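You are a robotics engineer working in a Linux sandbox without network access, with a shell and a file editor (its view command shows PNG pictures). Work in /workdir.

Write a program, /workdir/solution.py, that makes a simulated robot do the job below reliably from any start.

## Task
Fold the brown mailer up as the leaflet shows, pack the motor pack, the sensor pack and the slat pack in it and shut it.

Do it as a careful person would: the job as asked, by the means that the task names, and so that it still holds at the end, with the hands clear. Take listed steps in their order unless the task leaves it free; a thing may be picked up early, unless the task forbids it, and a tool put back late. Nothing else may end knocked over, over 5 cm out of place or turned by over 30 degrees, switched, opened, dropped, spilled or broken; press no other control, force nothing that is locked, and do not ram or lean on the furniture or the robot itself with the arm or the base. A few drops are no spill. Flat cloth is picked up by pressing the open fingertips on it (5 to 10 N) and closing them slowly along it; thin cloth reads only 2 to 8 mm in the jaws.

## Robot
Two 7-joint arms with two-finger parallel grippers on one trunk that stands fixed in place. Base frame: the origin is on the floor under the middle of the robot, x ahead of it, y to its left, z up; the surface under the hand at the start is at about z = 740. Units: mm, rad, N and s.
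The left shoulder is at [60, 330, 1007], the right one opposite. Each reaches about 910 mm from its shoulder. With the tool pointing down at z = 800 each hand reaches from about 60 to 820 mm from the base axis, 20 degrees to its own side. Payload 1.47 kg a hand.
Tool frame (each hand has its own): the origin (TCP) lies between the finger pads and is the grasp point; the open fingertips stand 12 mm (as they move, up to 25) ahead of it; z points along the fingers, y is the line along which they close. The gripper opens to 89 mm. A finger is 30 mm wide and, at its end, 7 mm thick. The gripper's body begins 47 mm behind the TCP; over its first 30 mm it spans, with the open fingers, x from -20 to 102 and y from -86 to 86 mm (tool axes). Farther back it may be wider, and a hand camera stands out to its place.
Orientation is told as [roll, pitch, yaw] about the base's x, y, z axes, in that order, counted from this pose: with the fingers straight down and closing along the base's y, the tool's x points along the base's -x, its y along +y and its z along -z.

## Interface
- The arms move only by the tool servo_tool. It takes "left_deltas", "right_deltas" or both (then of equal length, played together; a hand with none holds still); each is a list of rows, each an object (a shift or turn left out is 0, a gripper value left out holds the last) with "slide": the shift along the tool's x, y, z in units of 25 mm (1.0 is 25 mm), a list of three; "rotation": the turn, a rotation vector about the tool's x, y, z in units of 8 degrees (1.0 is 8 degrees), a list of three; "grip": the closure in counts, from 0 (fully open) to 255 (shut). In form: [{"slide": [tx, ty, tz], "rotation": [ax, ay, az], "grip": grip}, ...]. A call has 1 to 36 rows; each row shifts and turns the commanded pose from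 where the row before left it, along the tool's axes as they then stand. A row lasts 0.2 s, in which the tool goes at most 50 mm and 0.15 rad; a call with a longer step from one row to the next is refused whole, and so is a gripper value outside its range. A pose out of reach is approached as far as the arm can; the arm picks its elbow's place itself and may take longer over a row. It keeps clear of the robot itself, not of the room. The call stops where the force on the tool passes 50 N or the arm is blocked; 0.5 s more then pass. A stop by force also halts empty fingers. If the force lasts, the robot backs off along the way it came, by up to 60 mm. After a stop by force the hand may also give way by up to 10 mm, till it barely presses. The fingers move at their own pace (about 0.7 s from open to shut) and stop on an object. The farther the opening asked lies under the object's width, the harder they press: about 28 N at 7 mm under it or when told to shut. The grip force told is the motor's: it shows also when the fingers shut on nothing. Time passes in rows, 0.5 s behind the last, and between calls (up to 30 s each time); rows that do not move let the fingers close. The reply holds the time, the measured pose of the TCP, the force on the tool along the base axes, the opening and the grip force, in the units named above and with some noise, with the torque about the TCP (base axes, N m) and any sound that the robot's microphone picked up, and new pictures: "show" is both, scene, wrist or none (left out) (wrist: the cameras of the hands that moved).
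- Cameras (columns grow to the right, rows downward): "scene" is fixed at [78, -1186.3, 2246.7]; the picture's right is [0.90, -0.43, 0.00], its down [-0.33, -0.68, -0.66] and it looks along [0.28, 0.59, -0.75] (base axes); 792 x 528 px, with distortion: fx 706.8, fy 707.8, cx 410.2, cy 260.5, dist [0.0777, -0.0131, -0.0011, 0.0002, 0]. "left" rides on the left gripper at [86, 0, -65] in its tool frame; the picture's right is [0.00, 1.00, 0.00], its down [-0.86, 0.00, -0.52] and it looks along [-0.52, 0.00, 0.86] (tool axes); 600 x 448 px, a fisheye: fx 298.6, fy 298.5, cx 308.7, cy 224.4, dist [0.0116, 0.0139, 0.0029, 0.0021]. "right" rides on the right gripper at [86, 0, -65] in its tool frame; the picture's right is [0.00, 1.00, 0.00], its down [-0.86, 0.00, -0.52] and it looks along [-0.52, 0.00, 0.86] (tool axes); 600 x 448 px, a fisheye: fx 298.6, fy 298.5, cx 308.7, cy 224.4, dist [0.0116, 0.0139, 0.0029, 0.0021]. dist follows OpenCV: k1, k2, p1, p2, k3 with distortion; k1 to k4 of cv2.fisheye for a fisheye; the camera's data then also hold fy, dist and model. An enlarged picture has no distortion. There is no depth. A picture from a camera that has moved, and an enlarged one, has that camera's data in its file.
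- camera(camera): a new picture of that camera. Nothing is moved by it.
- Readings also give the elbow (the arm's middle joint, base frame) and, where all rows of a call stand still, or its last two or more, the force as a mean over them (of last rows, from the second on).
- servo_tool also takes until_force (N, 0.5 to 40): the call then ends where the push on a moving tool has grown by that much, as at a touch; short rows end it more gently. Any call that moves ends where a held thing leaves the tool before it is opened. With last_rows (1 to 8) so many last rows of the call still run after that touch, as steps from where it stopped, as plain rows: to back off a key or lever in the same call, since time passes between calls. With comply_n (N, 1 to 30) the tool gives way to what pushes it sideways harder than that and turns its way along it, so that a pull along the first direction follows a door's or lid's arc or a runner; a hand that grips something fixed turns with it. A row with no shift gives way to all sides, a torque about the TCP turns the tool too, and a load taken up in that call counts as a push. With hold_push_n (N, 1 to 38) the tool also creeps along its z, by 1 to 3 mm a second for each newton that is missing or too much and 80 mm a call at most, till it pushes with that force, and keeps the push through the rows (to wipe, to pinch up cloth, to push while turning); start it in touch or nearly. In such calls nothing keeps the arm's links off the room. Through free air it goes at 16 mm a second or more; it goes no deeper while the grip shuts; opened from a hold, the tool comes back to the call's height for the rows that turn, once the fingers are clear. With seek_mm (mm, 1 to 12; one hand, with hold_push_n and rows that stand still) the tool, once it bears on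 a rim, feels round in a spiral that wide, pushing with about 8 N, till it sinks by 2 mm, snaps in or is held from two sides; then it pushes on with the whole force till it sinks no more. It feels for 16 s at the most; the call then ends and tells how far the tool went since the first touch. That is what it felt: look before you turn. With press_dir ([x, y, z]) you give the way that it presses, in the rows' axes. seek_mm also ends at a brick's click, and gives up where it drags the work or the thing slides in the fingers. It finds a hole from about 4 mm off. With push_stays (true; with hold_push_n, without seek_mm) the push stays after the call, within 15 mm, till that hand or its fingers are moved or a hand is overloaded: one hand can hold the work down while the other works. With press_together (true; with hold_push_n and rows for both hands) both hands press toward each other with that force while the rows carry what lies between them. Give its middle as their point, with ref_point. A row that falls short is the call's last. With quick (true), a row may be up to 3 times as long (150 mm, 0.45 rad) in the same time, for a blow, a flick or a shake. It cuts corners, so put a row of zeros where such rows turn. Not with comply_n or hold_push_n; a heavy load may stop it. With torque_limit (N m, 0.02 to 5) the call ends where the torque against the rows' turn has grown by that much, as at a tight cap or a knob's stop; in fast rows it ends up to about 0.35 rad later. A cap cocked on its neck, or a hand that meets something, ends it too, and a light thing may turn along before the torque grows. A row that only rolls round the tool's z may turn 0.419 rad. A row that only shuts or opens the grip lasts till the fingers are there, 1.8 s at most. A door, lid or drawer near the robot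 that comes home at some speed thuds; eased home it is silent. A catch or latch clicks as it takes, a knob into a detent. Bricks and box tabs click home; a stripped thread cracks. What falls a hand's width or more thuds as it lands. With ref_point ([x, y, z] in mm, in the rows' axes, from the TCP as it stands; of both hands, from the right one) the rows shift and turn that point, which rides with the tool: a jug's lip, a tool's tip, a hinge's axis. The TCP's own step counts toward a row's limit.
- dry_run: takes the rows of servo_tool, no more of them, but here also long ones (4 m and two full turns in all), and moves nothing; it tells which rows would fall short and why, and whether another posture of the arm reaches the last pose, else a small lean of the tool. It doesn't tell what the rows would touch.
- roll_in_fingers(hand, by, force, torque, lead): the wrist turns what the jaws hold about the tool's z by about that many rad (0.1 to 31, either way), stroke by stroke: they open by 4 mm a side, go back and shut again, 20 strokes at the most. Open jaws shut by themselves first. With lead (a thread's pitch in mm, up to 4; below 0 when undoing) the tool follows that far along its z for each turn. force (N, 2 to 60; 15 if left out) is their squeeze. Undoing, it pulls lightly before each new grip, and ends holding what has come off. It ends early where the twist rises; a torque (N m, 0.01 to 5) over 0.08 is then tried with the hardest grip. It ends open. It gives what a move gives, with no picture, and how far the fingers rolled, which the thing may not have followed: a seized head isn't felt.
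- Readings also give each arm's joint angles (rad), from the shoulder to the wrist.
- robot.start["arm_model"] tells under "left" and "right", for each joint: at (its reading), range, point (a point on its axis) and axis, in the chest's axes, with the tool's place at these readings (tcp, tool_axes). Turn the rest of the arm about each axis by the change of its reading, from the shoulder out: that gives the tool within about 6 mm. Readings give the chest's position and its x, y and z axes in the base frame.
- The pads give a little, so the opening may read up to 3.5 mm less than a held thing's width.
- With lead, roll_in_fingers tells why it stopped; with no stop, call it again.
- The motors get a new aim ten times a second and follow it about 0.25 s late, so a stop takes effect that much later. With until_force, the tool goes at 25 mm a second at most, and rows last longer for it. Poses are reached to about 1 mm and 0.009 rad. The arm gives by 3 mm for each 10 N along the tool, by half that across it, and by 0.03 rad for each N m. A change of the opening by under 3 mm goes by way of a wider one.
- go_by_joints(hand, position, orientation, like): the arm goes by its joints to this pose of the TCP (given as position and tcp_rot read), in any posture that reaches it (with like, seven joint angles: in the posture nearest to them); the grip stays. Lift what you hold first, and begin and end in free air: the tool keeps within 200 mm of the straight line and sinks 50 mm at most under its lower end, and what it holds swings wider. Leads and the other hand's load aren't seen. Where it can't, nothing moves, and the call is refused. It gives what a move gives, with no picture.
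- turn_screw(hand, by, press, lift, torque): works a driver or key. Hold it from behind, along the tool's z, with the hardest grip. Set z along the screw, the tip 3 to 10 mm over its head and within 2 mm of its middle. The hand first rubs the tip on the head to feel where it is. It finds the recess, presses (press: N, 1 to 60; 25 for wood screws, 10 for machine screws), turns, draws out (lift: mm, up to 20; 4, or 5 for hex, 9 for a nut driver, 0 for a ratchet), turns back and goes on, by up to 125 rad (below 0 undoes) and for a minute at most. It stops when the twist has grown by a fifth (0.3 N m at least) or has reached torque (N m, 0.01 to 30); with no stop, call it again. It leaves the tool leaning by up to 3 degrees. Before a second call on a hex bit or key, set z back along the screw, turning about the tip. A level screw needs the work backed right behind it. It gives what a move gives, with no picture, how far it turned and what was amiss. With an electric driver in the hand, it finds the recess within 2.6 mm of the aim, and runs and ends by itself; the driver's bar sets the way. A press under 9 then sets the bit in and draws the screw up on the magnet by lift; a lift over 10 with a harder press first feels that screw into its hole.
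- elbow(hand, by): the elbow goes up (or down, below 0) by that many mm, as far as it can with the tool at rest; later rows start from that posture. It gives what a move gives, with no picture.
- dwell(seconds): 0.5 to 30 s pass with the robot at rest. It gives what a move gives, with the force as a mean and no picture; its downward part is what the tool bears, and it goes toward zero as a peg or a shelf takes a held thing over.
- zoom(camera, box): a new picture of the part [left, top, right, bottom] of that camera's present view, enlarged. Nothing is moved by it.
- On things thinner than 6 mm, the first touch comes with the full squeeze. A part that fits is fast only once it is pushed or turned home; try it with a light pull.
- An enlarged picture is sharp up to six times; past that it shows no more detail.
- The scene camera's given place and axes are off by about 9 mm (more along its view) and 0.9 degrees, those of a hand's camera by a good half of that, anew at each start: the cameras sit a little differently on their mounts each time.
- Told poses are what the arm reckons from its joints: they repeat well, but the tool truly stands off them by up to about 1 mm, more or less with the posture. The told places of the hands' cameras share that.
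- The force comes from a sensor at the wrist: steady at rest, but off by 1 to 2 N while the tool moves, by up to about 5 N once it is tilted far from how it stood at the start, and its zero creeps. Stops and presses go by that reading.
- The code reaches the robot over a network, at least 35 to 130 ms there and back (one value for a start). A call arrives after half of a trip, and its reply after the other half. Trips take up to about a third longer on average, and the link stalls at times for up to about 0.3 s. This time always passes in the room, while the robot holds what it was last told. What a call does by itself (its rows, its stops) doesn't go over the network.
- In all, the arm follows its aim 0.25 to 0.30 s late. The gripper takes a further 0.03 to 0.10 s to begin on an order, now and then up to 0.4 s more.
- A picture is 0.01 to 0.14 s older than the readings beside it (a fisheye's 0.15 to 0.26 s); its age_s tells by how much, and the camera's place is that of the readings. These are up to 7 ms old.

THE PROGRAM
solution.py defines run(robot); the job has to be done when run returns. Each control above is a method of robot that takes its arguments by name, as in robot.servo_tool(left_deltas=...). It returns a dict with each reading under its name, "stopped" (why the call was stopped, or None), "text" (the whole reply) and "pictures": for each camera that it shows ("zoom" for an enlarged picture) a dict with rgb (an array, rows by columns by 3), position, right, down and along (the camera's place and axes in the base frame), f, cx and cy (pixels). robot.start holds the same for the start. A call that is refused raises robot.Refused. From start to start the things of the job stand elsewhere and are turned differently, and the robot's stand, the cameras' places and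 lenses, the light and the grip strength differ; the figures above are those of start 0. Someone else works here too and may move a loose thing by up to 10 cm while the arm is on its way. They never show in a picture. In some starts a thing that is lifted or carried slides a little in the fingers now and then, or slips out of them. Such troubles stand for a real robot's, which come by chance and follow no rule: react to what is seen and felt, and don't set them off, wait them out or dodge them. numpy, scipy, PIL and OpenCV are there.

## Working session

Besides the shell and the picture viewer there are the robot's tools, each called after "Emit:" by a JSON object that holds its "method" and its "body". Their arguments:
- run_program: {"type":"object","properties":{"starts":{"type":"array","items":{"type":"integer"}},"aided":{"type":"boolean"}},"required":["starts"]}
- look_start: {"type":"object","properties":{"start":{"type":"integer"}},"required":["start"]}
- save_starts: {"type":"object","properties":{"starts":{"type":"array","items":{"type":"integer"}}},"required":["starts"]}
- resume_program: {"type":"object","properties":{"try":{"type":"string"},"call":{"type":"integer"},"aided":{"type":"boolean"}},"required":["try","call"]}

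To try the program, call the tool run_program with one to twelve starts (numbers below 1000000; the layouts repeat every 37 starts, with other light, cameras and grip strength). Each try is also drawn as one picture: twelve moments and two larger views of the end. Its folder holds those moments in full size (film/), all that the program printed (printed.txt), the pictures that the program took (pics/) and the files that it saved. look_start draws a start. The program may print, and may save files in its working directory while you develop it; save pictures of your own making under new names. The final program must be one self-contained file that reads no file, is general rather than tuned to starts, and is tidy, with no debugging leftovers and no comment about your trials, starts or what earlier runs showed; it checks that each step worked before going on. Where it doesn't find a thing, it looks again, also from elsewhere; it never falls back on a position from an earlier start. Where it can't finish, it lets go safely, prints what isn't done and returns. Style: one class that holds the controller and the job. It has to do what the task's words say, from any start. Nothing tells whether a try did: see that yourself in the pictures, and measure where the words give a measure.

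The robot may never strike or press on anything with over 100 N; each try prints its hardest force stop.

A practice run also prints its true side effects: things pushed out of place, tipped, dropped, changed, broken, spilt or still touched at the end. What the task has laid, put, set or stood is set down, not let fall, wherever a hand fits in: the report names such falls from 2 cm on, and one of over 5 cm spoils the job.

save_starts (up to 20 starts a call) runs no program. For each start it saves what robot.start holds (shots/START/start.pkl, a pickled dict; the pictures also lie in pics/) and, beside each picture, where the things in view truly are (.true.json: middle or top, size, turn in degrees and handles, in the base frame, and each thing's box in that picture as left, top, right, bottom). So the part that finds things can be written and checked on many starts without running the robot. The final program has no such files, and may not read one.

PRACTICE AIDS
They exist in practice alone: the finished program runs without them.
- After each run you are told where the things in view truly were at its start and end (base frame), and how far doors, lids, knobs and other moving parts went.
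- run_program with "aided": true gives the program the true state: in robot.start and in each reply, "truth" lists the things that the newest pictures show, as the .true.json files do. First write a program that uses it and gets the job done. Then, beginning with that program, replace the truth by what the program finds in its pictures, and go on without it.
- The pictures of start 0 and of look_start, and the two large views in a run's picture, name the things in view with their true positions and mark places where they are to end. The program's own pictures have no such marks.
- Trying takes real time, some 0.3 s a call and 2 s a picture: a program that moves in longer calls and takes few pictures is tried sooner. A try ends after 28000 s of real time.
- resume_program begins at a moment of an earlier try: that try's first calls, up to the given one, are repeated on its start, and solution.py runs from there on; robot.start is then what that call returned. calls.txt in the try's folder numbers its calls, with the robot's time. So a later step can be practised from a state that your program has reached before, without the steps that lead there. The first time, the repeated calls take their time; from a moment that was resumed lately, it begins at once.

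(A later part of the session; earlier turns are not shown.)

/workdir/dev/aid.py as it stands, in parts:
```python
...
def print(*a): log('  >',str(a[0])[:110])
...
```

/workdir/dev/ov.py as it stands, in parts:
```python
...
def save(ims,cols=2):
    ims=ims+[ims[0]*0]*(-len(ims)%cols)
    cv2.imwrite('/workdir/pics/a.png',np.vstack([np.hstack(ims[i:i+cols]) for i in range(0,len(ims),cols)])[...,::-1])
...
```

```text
truly, at the start (base frame, mm): brown mailer middle [608.0, -97.0, 741.0], turned 76.0 degrees; motor pack middle [452.0, 167.0, 753.0], turned -77.0 degrees; brown mailer inside top [604.0, -96.0, 743.0], turned 76.0 degrees; sensor pack middle [463.0, 261.0, 750.0], turned -6.0 degrees; slat pack middle [434.0, 354.0, 750.0], turned -115.0 degrees; brown mailer lid middle [445.0, -57.0, 741.0], turned to -0.0 degrees (shut 90.0, open 0.0); brown mailer left lid wing middle [421.0, -153.0, 741.0], turned to 0.0 degrees (shut 90.0, open 0.0); brown mailer back wall middle [526.0, -77.0, 741.0], turned to -0.0 degrees (shut 90.0, open 0.0); brown mailer left back ear middle [501.0, -183.0, 741.0], turned to 0.0 degrees (shut 90.0, open 0.0); brown mailer tuck flap middle [368.0, -38.0, 741.0], turned to -0.0 degrees (shut 90.0, open 0.0); brown mailer right lid wing middle [469.0, 40.0, 741.0], turned to 0.0 degrees (shut 90.0, open 0.0); brown mailer left outer wall middle [579.0, -213.0, 741.0], turned to -0.0 degrees (shut 90.0, open 0.0); brown mailer right back ear middle [553.0, 28.0, 741.0], turned to 0.0 degrees (shut 90.0, open 0.0); folded pink t-shirt middle [650.0, 247.0, 771.0], turned -89.0 degrees; brown mailer left wall top middle [571.0, -246.0, 741.0], turned to 0.0 degrees (shut 90.0, open 0.0); brown mailer left inner wall middle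 [563.0, -278.0, 741.0], turned to 0.0 degrees (shut 90.0, open 0.0)
truly, at the end (base frame, mm): brown mailer lid middle [449.0, 41.0, 800.0], turned to 91.3 degrees (shut 90.0, open 0.0); brown mailer back wall middle [396.0, 42.0, 772.0], turned to 91.3 degrees (shut 90.0, open 0.0); brown mailer right wall top middle [451.0, 126.0, 803.0], turned to 89.0 degrees (shut 90.0, open 0.0); brown mailer left wall top middle [448.0, -44.0, 802.0], turned to 90.9 degrees (shut 90.0, open 0.0); brown mailer right lid wing middle [450.0, 116.0, 778.0], turned to 94.7 degrees (shut 90.0, open 0.0); brown mailer left lid wing middle [447.0, -34.0, 778.0], turned to 94.9 degrees (shut 90.0, open 0.0); brown mailer right inner wall middle [451.0, 123.0, 773.0], turned to 90.3 degrees (shut 90.0, open 0.0); brown mailer left inner wall middle [448.0, -40.0, 772.0], turned to 88.4 degrees (shut 90.0, open 0.0); brown mailer right outer wall middle [451.0, 130.0, 772.0], turned to 89.5 degrees (shut 90.0, open 0.0); brown mailer left outer wall middle [447.0, -47.0, 772.0], turned to 89.5 degrees (shut 90.0, open 0.0); brown mailer tuck flap middle [501.0, 40.0, 771.0], turned to 88.2 degrees (shut 90.0, open 0.0); brown mailer front wall middle [505.0, 40.0, 772.0], turned to 87.1 degrees (shut 90.0, open 0.0); folded pink t-shirt middle [650.0, 247.0, 771.0], turned -89.0 degrees; folded pink t-shirt middle [658.0, 252.0, 750.0], turned -91.0 degrees; motor clamp middle [500.0, 555.0, 758.0], turned -90.0 degrees; end sensor middle [570.0, 556.0, 754.0], turned -90.0 degrees
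truly, parts that move: brown mailer lid turns from 90 (shut) to 0 (open) degrees: -0 at the start, -3 to 91.3 on the way, 91.3 at the end; brown mailer left lid wing turns from 90 (shut) to 0 (open) degrees: 0 at the start, 0 to 161.5 on the way, 94.9 at the end; brown mailer back wall turns from 90 (shut) to 0 (open) degrees: -0 at the start, -0 to 140.4 on the way, 91.3 at the end; brown mailer left back ear turns from 90 (shut) to 0 (open) degrees: 0 at the start, -8.7 to 160.5 on the way, 89.5 at the end; brown mailer tuck flap turns from 90 (shut) to 0 (open) degrees: -0 at the start, -0 to 103.3 on the way, 88.2 at the end; brown mailer right lid wing turns from 90 (shut) to 0 (open) degrees: 0 at the start, 0 to 161.4 on the way, 94.7 at the end; brown mailer left outer wall turns from 90 (shut) to 0 (open) degrees: -0 at the start, -0 to 90.4 on the way, 89.5 at the end; brown mailer right back ear turns from 90 (shut) to 0 (open) degrees: 0 at the start, -1.2 to 148 on the way, 89.5 at the end
The mailer is folded, packed and shut.

start 3064: the program ran to its end; ended at 956 s after 426 calls; force stops 0; side effects: none; picture: runs/079_start3064/film.png
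truly, at the start (base frame, mm): brown mailer middle [592.0, -175.0, 741.0], turned -63.0 degrees; motor pack middle [422.0, 71.0, 753.0], turned 76.0 degrees; brown mailer inside top [595.0, -173.0, 743.0], turned -63.0 degrees; sensor pack middle [401.0, -47.0, 750.0], turned -45.0 degrees; slat pack middle [421.0, 179.0, 750.0], turned -167.0 degrees; brown mailer right front ear middle [568.0, -309.0, 741.0], turned to -0.0 degrees (shut 90.0, open 0.0); brown mailer right outer wall middle [646.0, -281.0, 741.0], turned to -0.0 degrees (shut 90.0, open 0.0); brown mailer right wall top middle [662.0, -311.0, 741.0], turned to 0.0 degrees (shut 90.0, open 0.0); brown mailer right inner wall middle [677.0, -340.0, 741.0], turned to 0.0 degrees (shut 90.0, open 0.0); brown mailer front wall middle [517.0, -213.0, 741.0], turned to 0.0 degrees (shut 90.0, open 0.0); brown mailer right back ear middle [715.0, -233.0, 741.0], turned to 0.0 degrees (shut 90.0, open 0.0); brown mailer left inner wall middle [507.0, -9.0, 741.0], turned to 0.0 degrees (shut 90.0, open 0.0); brown mailer back wall middle [667.0, -136.0, 741.0], turned to -0.0 degrees (shut 90.0, open 0.0); brown mailer left wall top middle [522.0, -39.0, 741.0], turned to 0.0 degrees (shut 90.0, open 0.0); brown mailer left front ear middle [468.0, -116.0, 741.0], turned to -0.0 degrees (shut 90.0, open 0.0); folded pink t-shirt middle [650.0, 147.0, 771.0], turned -89.0 degrees
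truly, at the end (base frame, mm): brown mailer lid middle [441.0, 40.0, 800.0], turned to 91.3 degrees (shut 90.0, open 0.0); brown mailer back wall middle [388.0, 40.0, 772.0], turned to 91.3 degrees (shut 90.0, open 0.0); brown mailer right wall top middle [442.0, 125.0, 803.0], turned to 89.9 degrees (shut 90.0, open 0.0); brown mailer left wall top middle [440.0, -46.0, 802.0], turned to 90.9 degrees (shut 90.0, open 0.0); brown mailer right lid wing middle [441.0, 114.0, 778.0], turned to 96.9 degrees (shut 90.0, open 0.0); brown mailer right inner wall middle [442.0, 121.0, 773.0], turned to 89.4 degrees (shut 90.0, open 0.0); brown mailer left inner wall middle [440.0, -42.0, 772.0], turned to 88.4 degrees (shut 90.0, open 0.0); brown mailer right outer wall middle [442.0, 128.0, 772.0], turned to 89.5 degrees (shut 90.0, open 0.0); brown mailer left outer wall middle [439.0, -49.0, 772.0], turned to 89.5 degrees (shut 90.0, open 0.0); brown mailer tuck flap middle [492.0, 39.0, 771.0], turned to 88.2 degrees (shut 90.0, open 0.0); brown mailer front wall middle [496.0, 39.0, 772.0], turned to 87.1 degrees (shut 90.0, open 0.0); brown mailer left front ear middle [471.0, -46.0, 772.0], turned to 89.5 degrees (shut 90.0, open 0.0); motor clamp middle [500.0, 455.0, 758.0], turned -90.0 degrees; folded pink t-shirt middle [650.0, 147.0, 771.0], turned -89.0 degrees; end sensor middle [570.0, 456.0, 754.0], turned -90.0 degrees; folded pink t-shirt middle [658.0, 152.0, 750.0], turned -91.0 degrees
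truly, parts that move: brown mailer right front ear turns from 90 (shut) to 0 (open) degrees: -0 at the start, -3 to 157.1 on the way, 89.5 at the end; brown mailer right outer wall turns from 90 (shut) to 0 (open) degrees: -0 at the start, -0 to 90.4 on the way, 89.5 at the end; brown mailer right wall top turns from 90 (shut) to 0 (open) degrees: 0 at the start, 0 to 99.4 on the way, 89.9 at the end; brown mailer right inner wall turns from 90 (shut) to 0 (open) degrees: 0 at the start, 0 to 104.1 on the way, 89.4 at the end; brown mailer front wall turns from 90 (shut) to 0 (open) degrees: 0 at the start, 0 to 136 on the way, 87.1 at the end; brown mailer right back ear turns from 90 (shut) to 0 (open) degrees: 0 at the start, -1.1 to 152.2 on the way, 89.5 at the end; brown mailer left inner wall turns from 90 (shut) to 0 (open) degrees: 0 at the start, 0 to 104.2 on the way, 88.4 at the end; brown mailer back wall turns from 90 (shut) to 0 (open) degrees: -0 at the start, -0 to 140.2 on the way, 91.3 at the end
The mailer is folded, packed and shut.

start 3065: the program ran to its end; ended at 955 s after 432 calls; force stops 0; side effects: none; picture: runs/079_start3065/film.png
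truly, at the start (base frame, mm): brown mailer middle [544.0, -112.0, 741.0], turned -92.0 degrees; motor pack middle [556.0, 264.0, 753.0], turned -161.0 degrees; brown mailer inside top [548.0, -112.0, 743.0], turned -92.0 degrees; sensor pack middle [478.0, 60.0, 750.0], turned 175.0 degrees; slat pack middle [524.0, 177.0, 750.0], turned -113.0 degrees; brown mailer left inner wall middle [552.0, 74.0, 741.0], turned to 0.0 degrees (shut 90.0, open 0.0); brown mailer left wall top middle [550.0, 41.0, 741.0], turned to 0.0 degrees (shut 90.0, open 0.0); brown mailer left outer wall middle [549.0, 7.0, 741.0], turned to -0.0 degrees (shut 90.0, open 0.0); brown mailer left front ear middle [465.0, 1.0, 741.0], turned to -0.0 degrees (shut 90.0, open 0.0); brown mailer right front ear middle [456.0, -217.0, 741.0], turned to -0.0 degrees (shut 90.0, open 0.0); brown mailer front wall middle [460.0, -108.0, 741.0], turned to -0.0 degrees (shut 90.0, open 0.0); folded pink t-shirt middle [750.0, 147.0, 771.0], turned -89.0 degrees; brown mailer right outer wall middle [539.0, -230.0, 741.0], turned to -0.0 degrees (shut 90.0, open 0.0); motor clamp middle [600.0, 455.0, 758.0], turned -90.0 degrees; brown mailer left back ear middle [631.0, -7.0, 741.0], turned to 0.0 degrees (shut 90.0, open 0.0); brown mailer right wall top middle [537.0, -264.0, 741.0], turned to 0.0 degrees (shut 90.0, open 0.0)
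truly, at the end (base frame, mm): brown mailer lid middle [554.0, 41.0, 800.0], turned to 91.3 degrees (shut 90.0, open 0.0); brown mailer back wall middle [501.0, 40.0, 772.0], turned to 91.3 degrees (shut 90.0, open 0.0); brown mailer right wall top middle [553.0, 126.0, 802.0], turned to 91.5 degrees (shut 90.0, open 0.0); brown mailer left wall top middle [556.0, -44.0, 803.0], turned to 87.7 degrees (shut 90.0, open 0.0); brown mailer right lid wing middle [552.0, 117.0, 778.0], turned to 93.3 degrees (shut 90.0, open 0.0); brown mailer left lid wing middle [555.0, -35.0, 778.0], turned to 93.6 degrees (shut 90.0, open 0.0); brown mailer right inner wall middle [553.0, 122.0, 772.0], turned to 87.8 degrees (shut 90.0, open 0.0); brown mailer left inner wall middle [556.0, -41.0, 773.0], turned to 91.6 degrees (shut 90.0, open 0.0); brown mailer right outer wall middle [552.0, 129.0, 772.0], turned to 89.5 degrees (shut 90.0, open 0.0); brown mailer left outer wall middle [556.0, -48.0, 772.0], turned to 89.5 degrees (shut 90.0, open 0.0); brown mailer tuck flap middle [606.0, 42.0, 771.0], turned to 88.3 degrees (shut 90.0, open 0.0); brown mailer front wall middle [609.0, 42.0, 772.0], turned to 88.4 degrees (shut 90.0, open 0.0); folded pink t-shirt middle [750.0, 147.0, 771.0], turned -89.0 degrees; motor clamp middle [600.0, 455.0, 758.0], turned -90.0 degrees; folded pink t-shirt middle [758.0, 152.0, 750.0], turned -91.0 degrees; end sensor middle [670.0, 456.0, 754.0], turned -90.0 degrees
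truly, parts that move: brown mailer left inner wall turns from 90 (shut) to 0 (open) degrees: 0 at the start, 0 to 105.1 on the way, 91.6 at the end; brown mailer left wall top turns from 90 (shut) to 0 (open) degrees: 0 at the start, -0.3 to 99.3 on the way, 87.7 at the end; brown mailer left outer wall turns from 90 (shut) to 0 (open) degrees: -0 at the start, -0 to 90.4 on the way, 89.5 at the end; brown mailer left front ear turns from 90 (shut) to 0 (open) degrees: -0 at the start, -5.4 to 160.4 on the way, 89.5 at the end; brown mailer right front ear turns from 90 (shut) to 0 (open) degrees: -0 at the start, -5.4 to 158.9 on the way, 89.5 at the end; brown mailer front wall turns from 90 (shut) to 0 (open) degrees: -0 at the start, -0 to 137.1 on the way, 88.4 at the end; brown mailer right outer wall turns from 90 (shut) to 0 (open) degrees: -0 at the start, -0 to 90.4 on the way, 89.5 at the end; brown mailer left back ear turns from 90 (shut) to 0 (open) degrees: 0 at the start, -7.1 to 156.5 on the way, 89.5 at the end
Drawing back: the fingers did not get round the sensor pack.
The mailer is folded, packed and shut.

start 3068: the program ran to its end; ended at 958 s after 426 calls; force stops 0; side effects: none; picture: runs/079_start3068/film.png
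truly, at the start (base frame, mm): brown mailer middle [564.0, -197.0, 741.0], turned -120.0 degrees; motor pack middle [434.0, 78.0, 753.0], turned 93.0 degrees; brown mailer inside top [568.0, -199.0, 743.0], turned -120.0 degrees; sensor pack middle [429.0, -39.0, 750.0], turned -125.0 degrees; slat pack middle [446.0, 181.0, 750.0], turned -82.0 degrees; brown mailer right front ear middle [438.0, -250.0, 741.0], turned to -0.0 degrees (shut 90.0, open 0.0); brown mailer right outer wall middle [505.0, -300.0, 741.0], turned to -0.0 degrees (shut 90.0, open 0.0); brown mailer right wall top middle [488.0, -329.0, 741.0], turned to 0.0 degrees (shut 90.0, open 0.0); brown mailer front wall middle [491.0, -155.0, 741.0], turned to 0.0 degrees (shut 90.0, open 0.0); brown mailer right inner wall middle [472.0, -358.0, 741.0], turned to 0.0 degrees (shut 90.0, open 0.0); brown mailer right back ear middle [582.0, -332.0, 741.0], turned to 0.0 degrees (shut 90.0, open 0.0); brown mailer back wall middle [638.0, -239.0, 741.0], turned to -0.0 degrees (shut 90.0, open 0.0); folded pink t-shirt middle [650.0, 147.0, 771.0], turned -89.0 degrees; brown mailer left front ear middle [546.0, -61.0, 741.0], turned to -0.0 degrees (shut 90.0, open 0.0); brown mailer left outer wall middle [623.0, -93.0, 741.0], turned to -0.0 degrees (shut 90.0, open 0.0); brown mailer right lid wing middle [661.0, -366.0, 741.0], turned to 0.0 degrees (shut 90.0, open 0.0)
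truly, at the end (base frame, mm): brown mailer lid middle [453.0, 40.0, 800.0], turned to 91.3 degrees (shut 90.0, open 0.0); brown mailer back wall middle [400.0, 40.0, 772.0], turned to 91.3 degrees (shut 90.0, open 0.0); brown mailer left wall top middle [455.0, -45.0, 803.0], turned to 88.8 degrees (shut 90.0, open 0.0); brown mailer right wall top middle [452.0, 126.0, 802.0], turned to 90.6 degrees (shut 90.0, open 0.0); brown mailer right lid wing middle [451.0, 116.0, 778.0], turned to 93.8 degrees (shut 90.0, open 0.0); brown mailer left inner wall middle [454.0, -41.0, 773.0], turned to 90.5 degrees (shut 90.0, open 0.0); brown mailer right inner wall middle [452.0, 122.0, 772.0], turned to 88.7 degrees (shut 90.0, open 0.0); brown mailer left outer wall middle [455.0, -48.0, 772.0], turned to 89.5 degrees (shut 90.0, open 0.0); brown mailer right outer wall middle [452.0, 129.0, 772.0], turned to 89.5 degrees (shut 90.0, open 0.0); brown mailer tuck flap middle [505.0, 41.0, 771.0], turned to 88.3 degrees (shut 90.0, open 0.0); brown mailer front wall middle [509.0, 41.0, 772.0], turned to 87.4 degrees (shut 90.0, open 0.0); brown mailer left front ear middle [486.0, -44.0, 772.0], turned to 89.5 degrees (shut 90.0, open 0.0); folded pink t-shirt middle [650.0, 147.0, 771.0], turned -89.0 degrees; motor clamp middle [500.0, 455.0, 758.0], turned -90.0 degrees; folded pink t-shirt middle [658.0, 152.0, 750.0], turned -91.0 degrees; end sensor middle [570.0, 456.0, 754.0], turned -90.0 degrees
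truly, parts that move: brown mailer right front ear turns from 90 (shut) to 0 (open) degrees: -0 at the start, -5.2 to 159.6 on the way, 89.5 at the end; brown mailer right outer wall turns from 90 (shut) to 0 (open) degrees: -0 at the start, -0.2 to 90.4 on the way, 89.5 at the end; brown mailer right wall top turns from 90 (shut) to 0 (open) degrees: 0 at the start, 0 to 98.7 on the way, 90.6 at the end; brown mailer front wall turns from 90 (shut) to 0 (open) degrees: 0 at the start, 0 to 137 on the way, 87.4 at the end; brown mailer right inner wall turns from 90 (shut) to 0 (open) degrees: 0 at the start, 0 to 104.9 on the way, 88.7 at the end; brown mailer right back ear turns from 90 (shut) to 0 (open) degrees: 0 at the start, -1.3 to 150.9 on the way, 89.5 at the end; brown mailer back wall turns from 90 (shut) to 0 (open) degrees: -0 at the start, -0 to 139.3 on the way, 91.3 at the end; brown mailer left front ear turns from 90 (shut) to 0 (open) degrees: -0 at the start, -5.2 to 158.1 on the way, 89.5 at the end
The mailer is folded, packed and shut.
```

```bash
cd /workdir && cmp solution.py dev/main.py && echo same && python3 dev/inside.py 079; ls runs | grep '^079'; wc -l solution.py; cat dev/inside.py
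```

```text
same
079_start3046
079_start3049
079_start3050
079_start3051
079_start3052
079_start3055
079_start3057
079_start3058
079_start3062
079_start3064
079_start3065
079_start3068
1421 solution.py
"""inside.py RUN -> pics/a.png: the last view into the box of each try"""
import sys,glob,json,os,numpy as np
from PIL import Image,ImageDraw
T=[]
for d in sorted(glob.glob(f'/workdir/runs/{sys.argv[1]}_*')):
    c=[]
    for f in sorted(glob.glob(d+'/pics/*_left.json'),key=lambda f:int(os.path.basename(f).split('_')[0])):
        j=json.load(open(f))
        if abs(j['position'][2]-(740+180+12.5+65))<9 and abs(j['along'][2]+.86)<.03 and j['along'][0]<-.45: c.append(f)
    im=Image.open(c[-1][:-4]+'png').crop((190,30,430,200)).resize((336,238),Image.LANCZOS) if c else Image.new('RGB',(336,238))
    im=im.point(lambda v:255*(v/255)**.7); ImageDraw.Draw(im).text((3,3),d[-4:]+' n=%d'%len(c),fill='yellow'); T.append(im)
M=Image.new('RGB',(336*4,238*((len(T)+3)//4)))
for i,t in enumerate(T): M.paste(t,(336*(i%4),238*(i//4)))
M.save('/workdir/pics/a.png')
```

```bash
cd /workdir && grep -n -i -E "open\(|imwrite|pickle|truth|np\.save|debug|trial|start[0-9]" solution.py; grep -n -E "^class |^def |^import |^from " solution.py; for d in runs/079_start*; do echo "== $d"; cat $d/printed.txt | tail -n 8; done
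```

```text
7:from collections import Counter, namedtuple
8:from contextlib import contextmanager, suppress
9:from functools import partial
10:from itertools import takewhile
12:import cv2
13:import numpy as np
14:from scipy.ndimage import binary_fill_holes, map_coordinates
15:from scipy.optimize import least_squares
16:from scipy.spatial.transform import Rotation
54:def vec(*values):
58:def unit(v):
62:def sin(angle):
66:def cos(angle):
70:def heading(v):
74:def wrap(angle, period=360.0):
78:def turn(rotvec):
83:def turn_of(R):
87:def apart(a, b):
92:def tip_ahead(opening):
97:def blend(keys, step):
107:def make_panels():
142:def mailer_outlines(station, folds):
153:def project(picture, mount, points):
163:def card_mask(rgb, clear):
180:def telling_mask(rgb, clear, card):
189:def pack_match(image, step, name, shade):
225:def plain_match(image, step, name):
233:class MailerJob:
1420:def run(robot):
== runs/079_start3046
Drawing back: the jaws did not close on the slat pack.
The mailer is folded, packed and shut.
== runs/079_start3049
The mailer is folded, packed and shut.
== runs/079_start3050
The mailer is folded, packed and shut.
== runs/079_start3051
The mailer is folded, packed and shut.
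== runs/079_start3052
Drawing back: the jaws did not close on the slat pack.
The mailer is folded, packed and shut.
== runs/079_start3055
The mailer is folded, packed and shut.
== runs/079_start3057
Drawing back: the jaws did not close on the motor pack.
The mailer is folded, packed and shut.
== runs/079_start3058
Drawing back: the sensor pack slipped out of the jaws.
The mailer is folded, packed and shut.
== runs/079_start3062
The mailer is folded, packed and shut.
== runs/079_start3064
The mailer is folded, packed and shut.
== runs/079_start3065
Drawing back: the fingers did not get round the sensor pack.
The mailer is folded, packed and shut.
== runs/079_start3068
The mailer is folded, packed and shut.
```

View /workdir/pics/a.png

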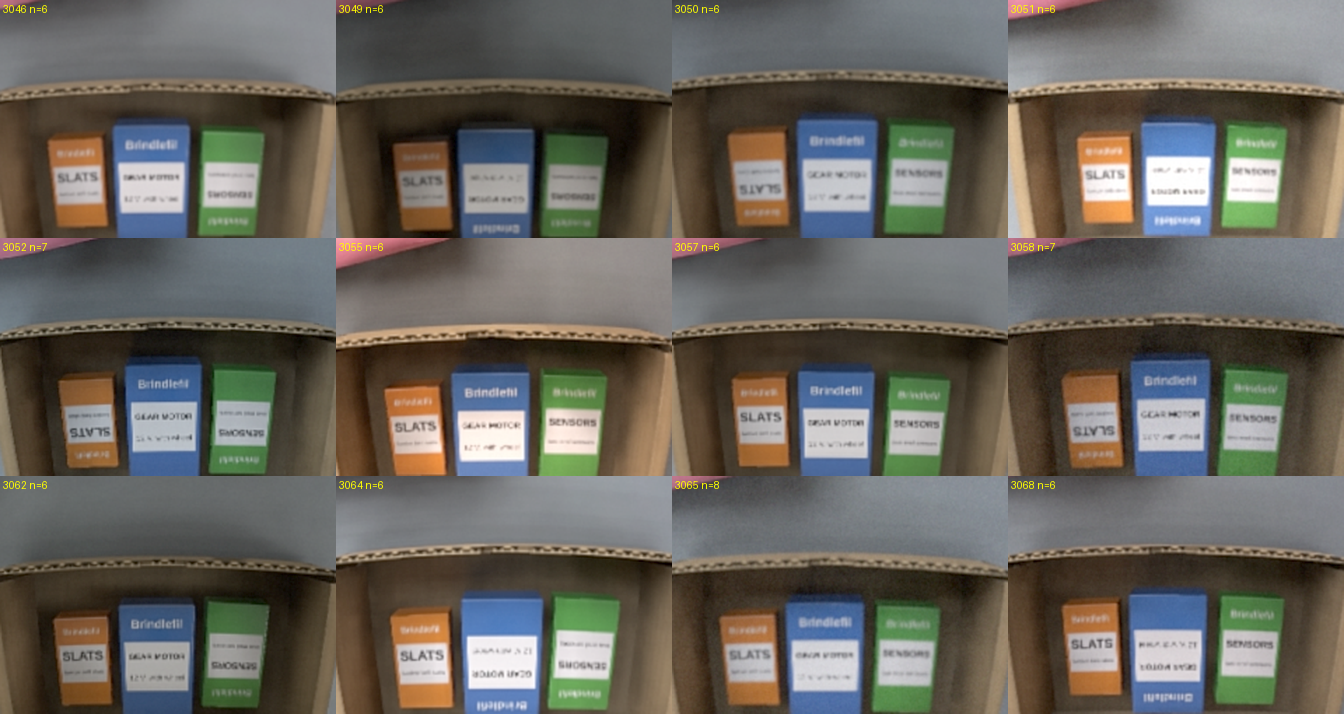

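```bash
cd /workdir && ls runs/079_start3058 runs/079_start3058/film
```

```text
runs/079_start3058:
calls.txt
film
film.png
pics
printed.txt
solution.py

runs/079_start3058/film:
00_0s.png
01_41s.png
02_66s.png
03_100s.png
04_149s.png
05_196s.png
06_322s.png
07_400s.png
08_564s.png
09_774s.png
10_866s.png
11_992s.png
```

```bash
cd /workdir && python3 - <<'E'
import glob
from PIL import Image,ImageDraw
T=[]
for d in sorted(glob.glob('runs/079_*')):
    f=sorted(glob.glob(d+'/film/*.png'))[-1]
    im=Image.open(f).convert('RGB'); print(d,im.size, open(d+'/solution.py').read()==open('solution.py').read())
    im=im.resize((480,int(480*im.size[1]/im.size[0])),Image.LANCZOS); ImageDraw.Draw(im).text((3,3),d[-4:],fill='yellow'); T.append(im)
w,h=T[0].size
M=Image.new('RGB',(w*4,h*3))
for i,t in enumerate(T): M.paste(t,(w*(i%4),h*(i//4)))
M.save('pics/b.png')
E
```

```text
runs/079_start3046 (640, 400) True
runs/079_start3049 (640, 400) True
runs/079_start3050 (640, 400) True
runs/079_start3051 (640, 400) True
runs/079_start3052 (640, 400) True
runs/079_start3055 (640, 400) True
runs/079_start3057 (640, 400) True
runs/079_start3058 (640, 400) True
runs/079_start3062 (640, 400) True
runs/079_start3064 (640, 400) True
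runs/079_start3065 (640, 400) True
runs/079_start3068 (640, 400) True
```

View /workdir/pics/b.png

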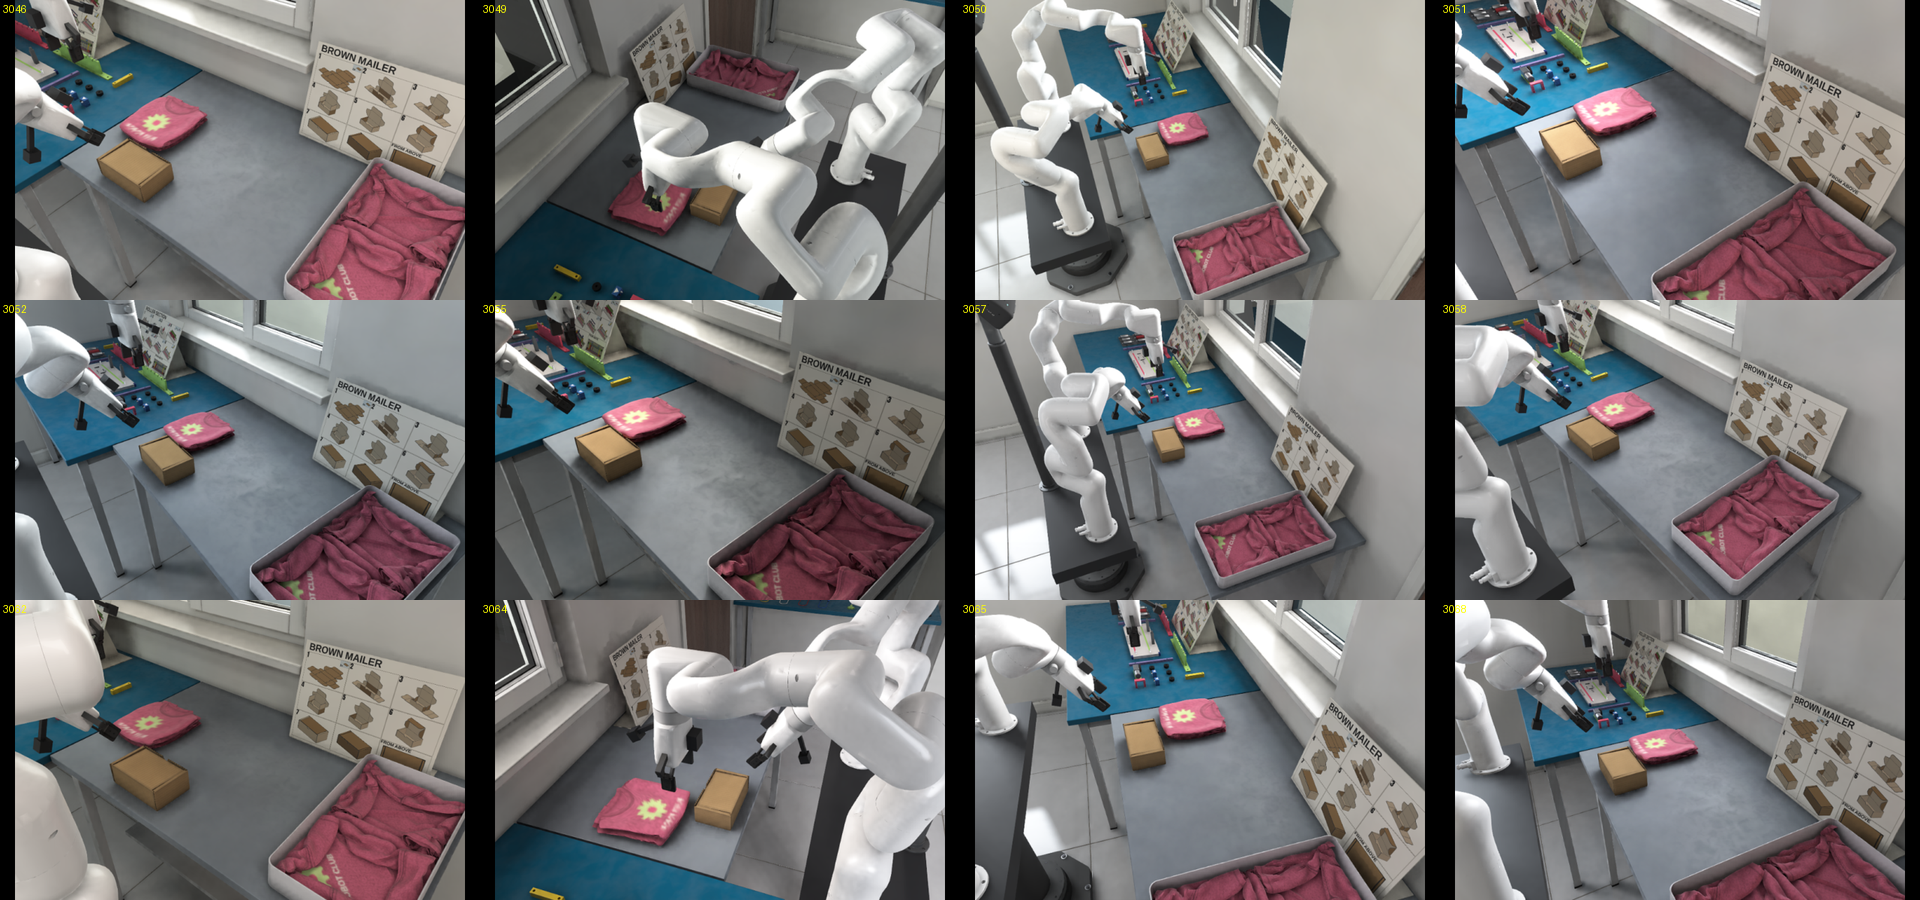

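View /workdir/runs/079_start3058/film.png

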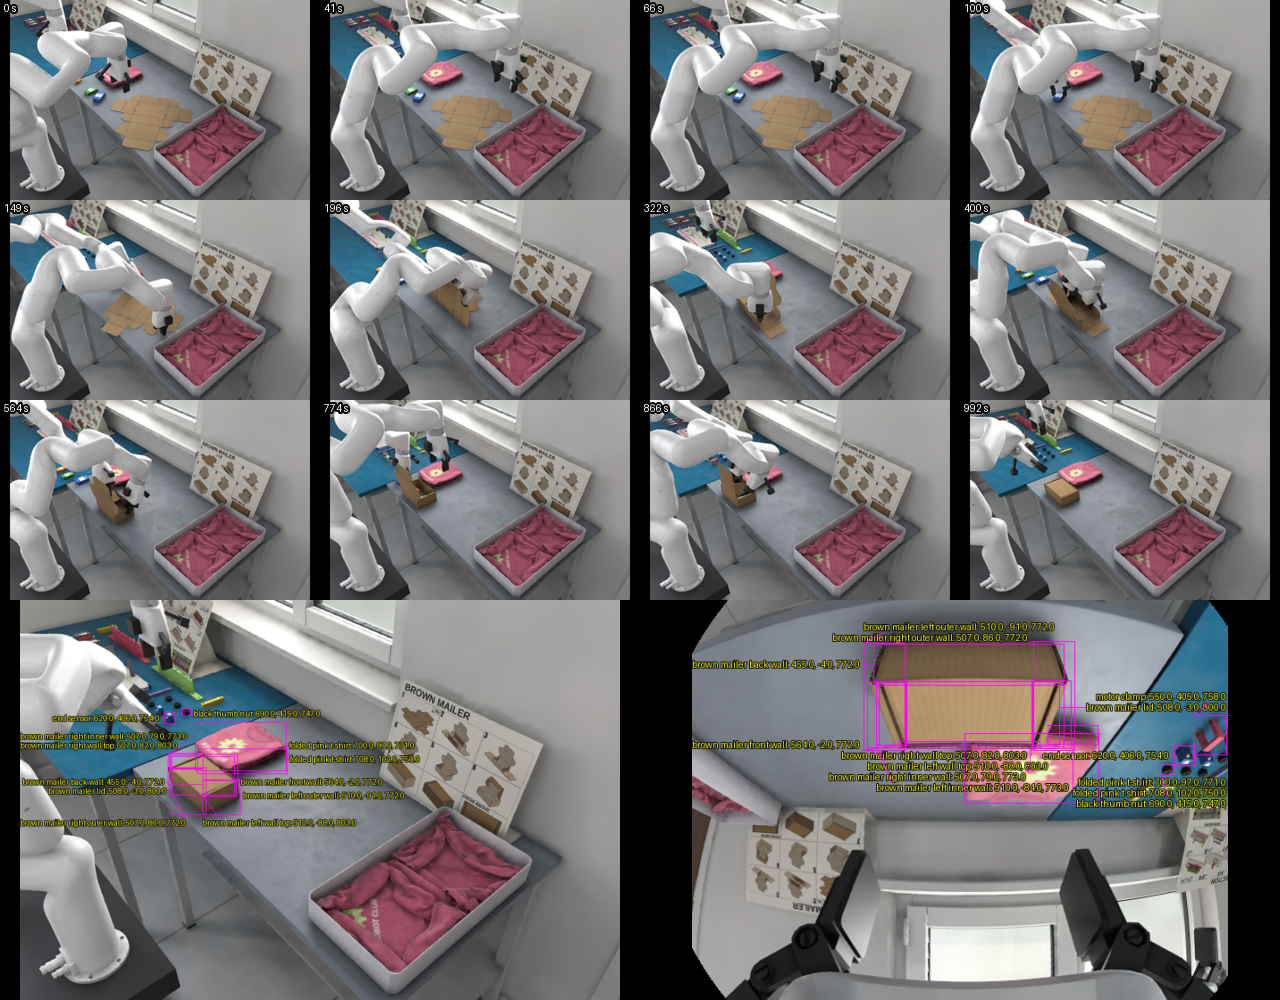

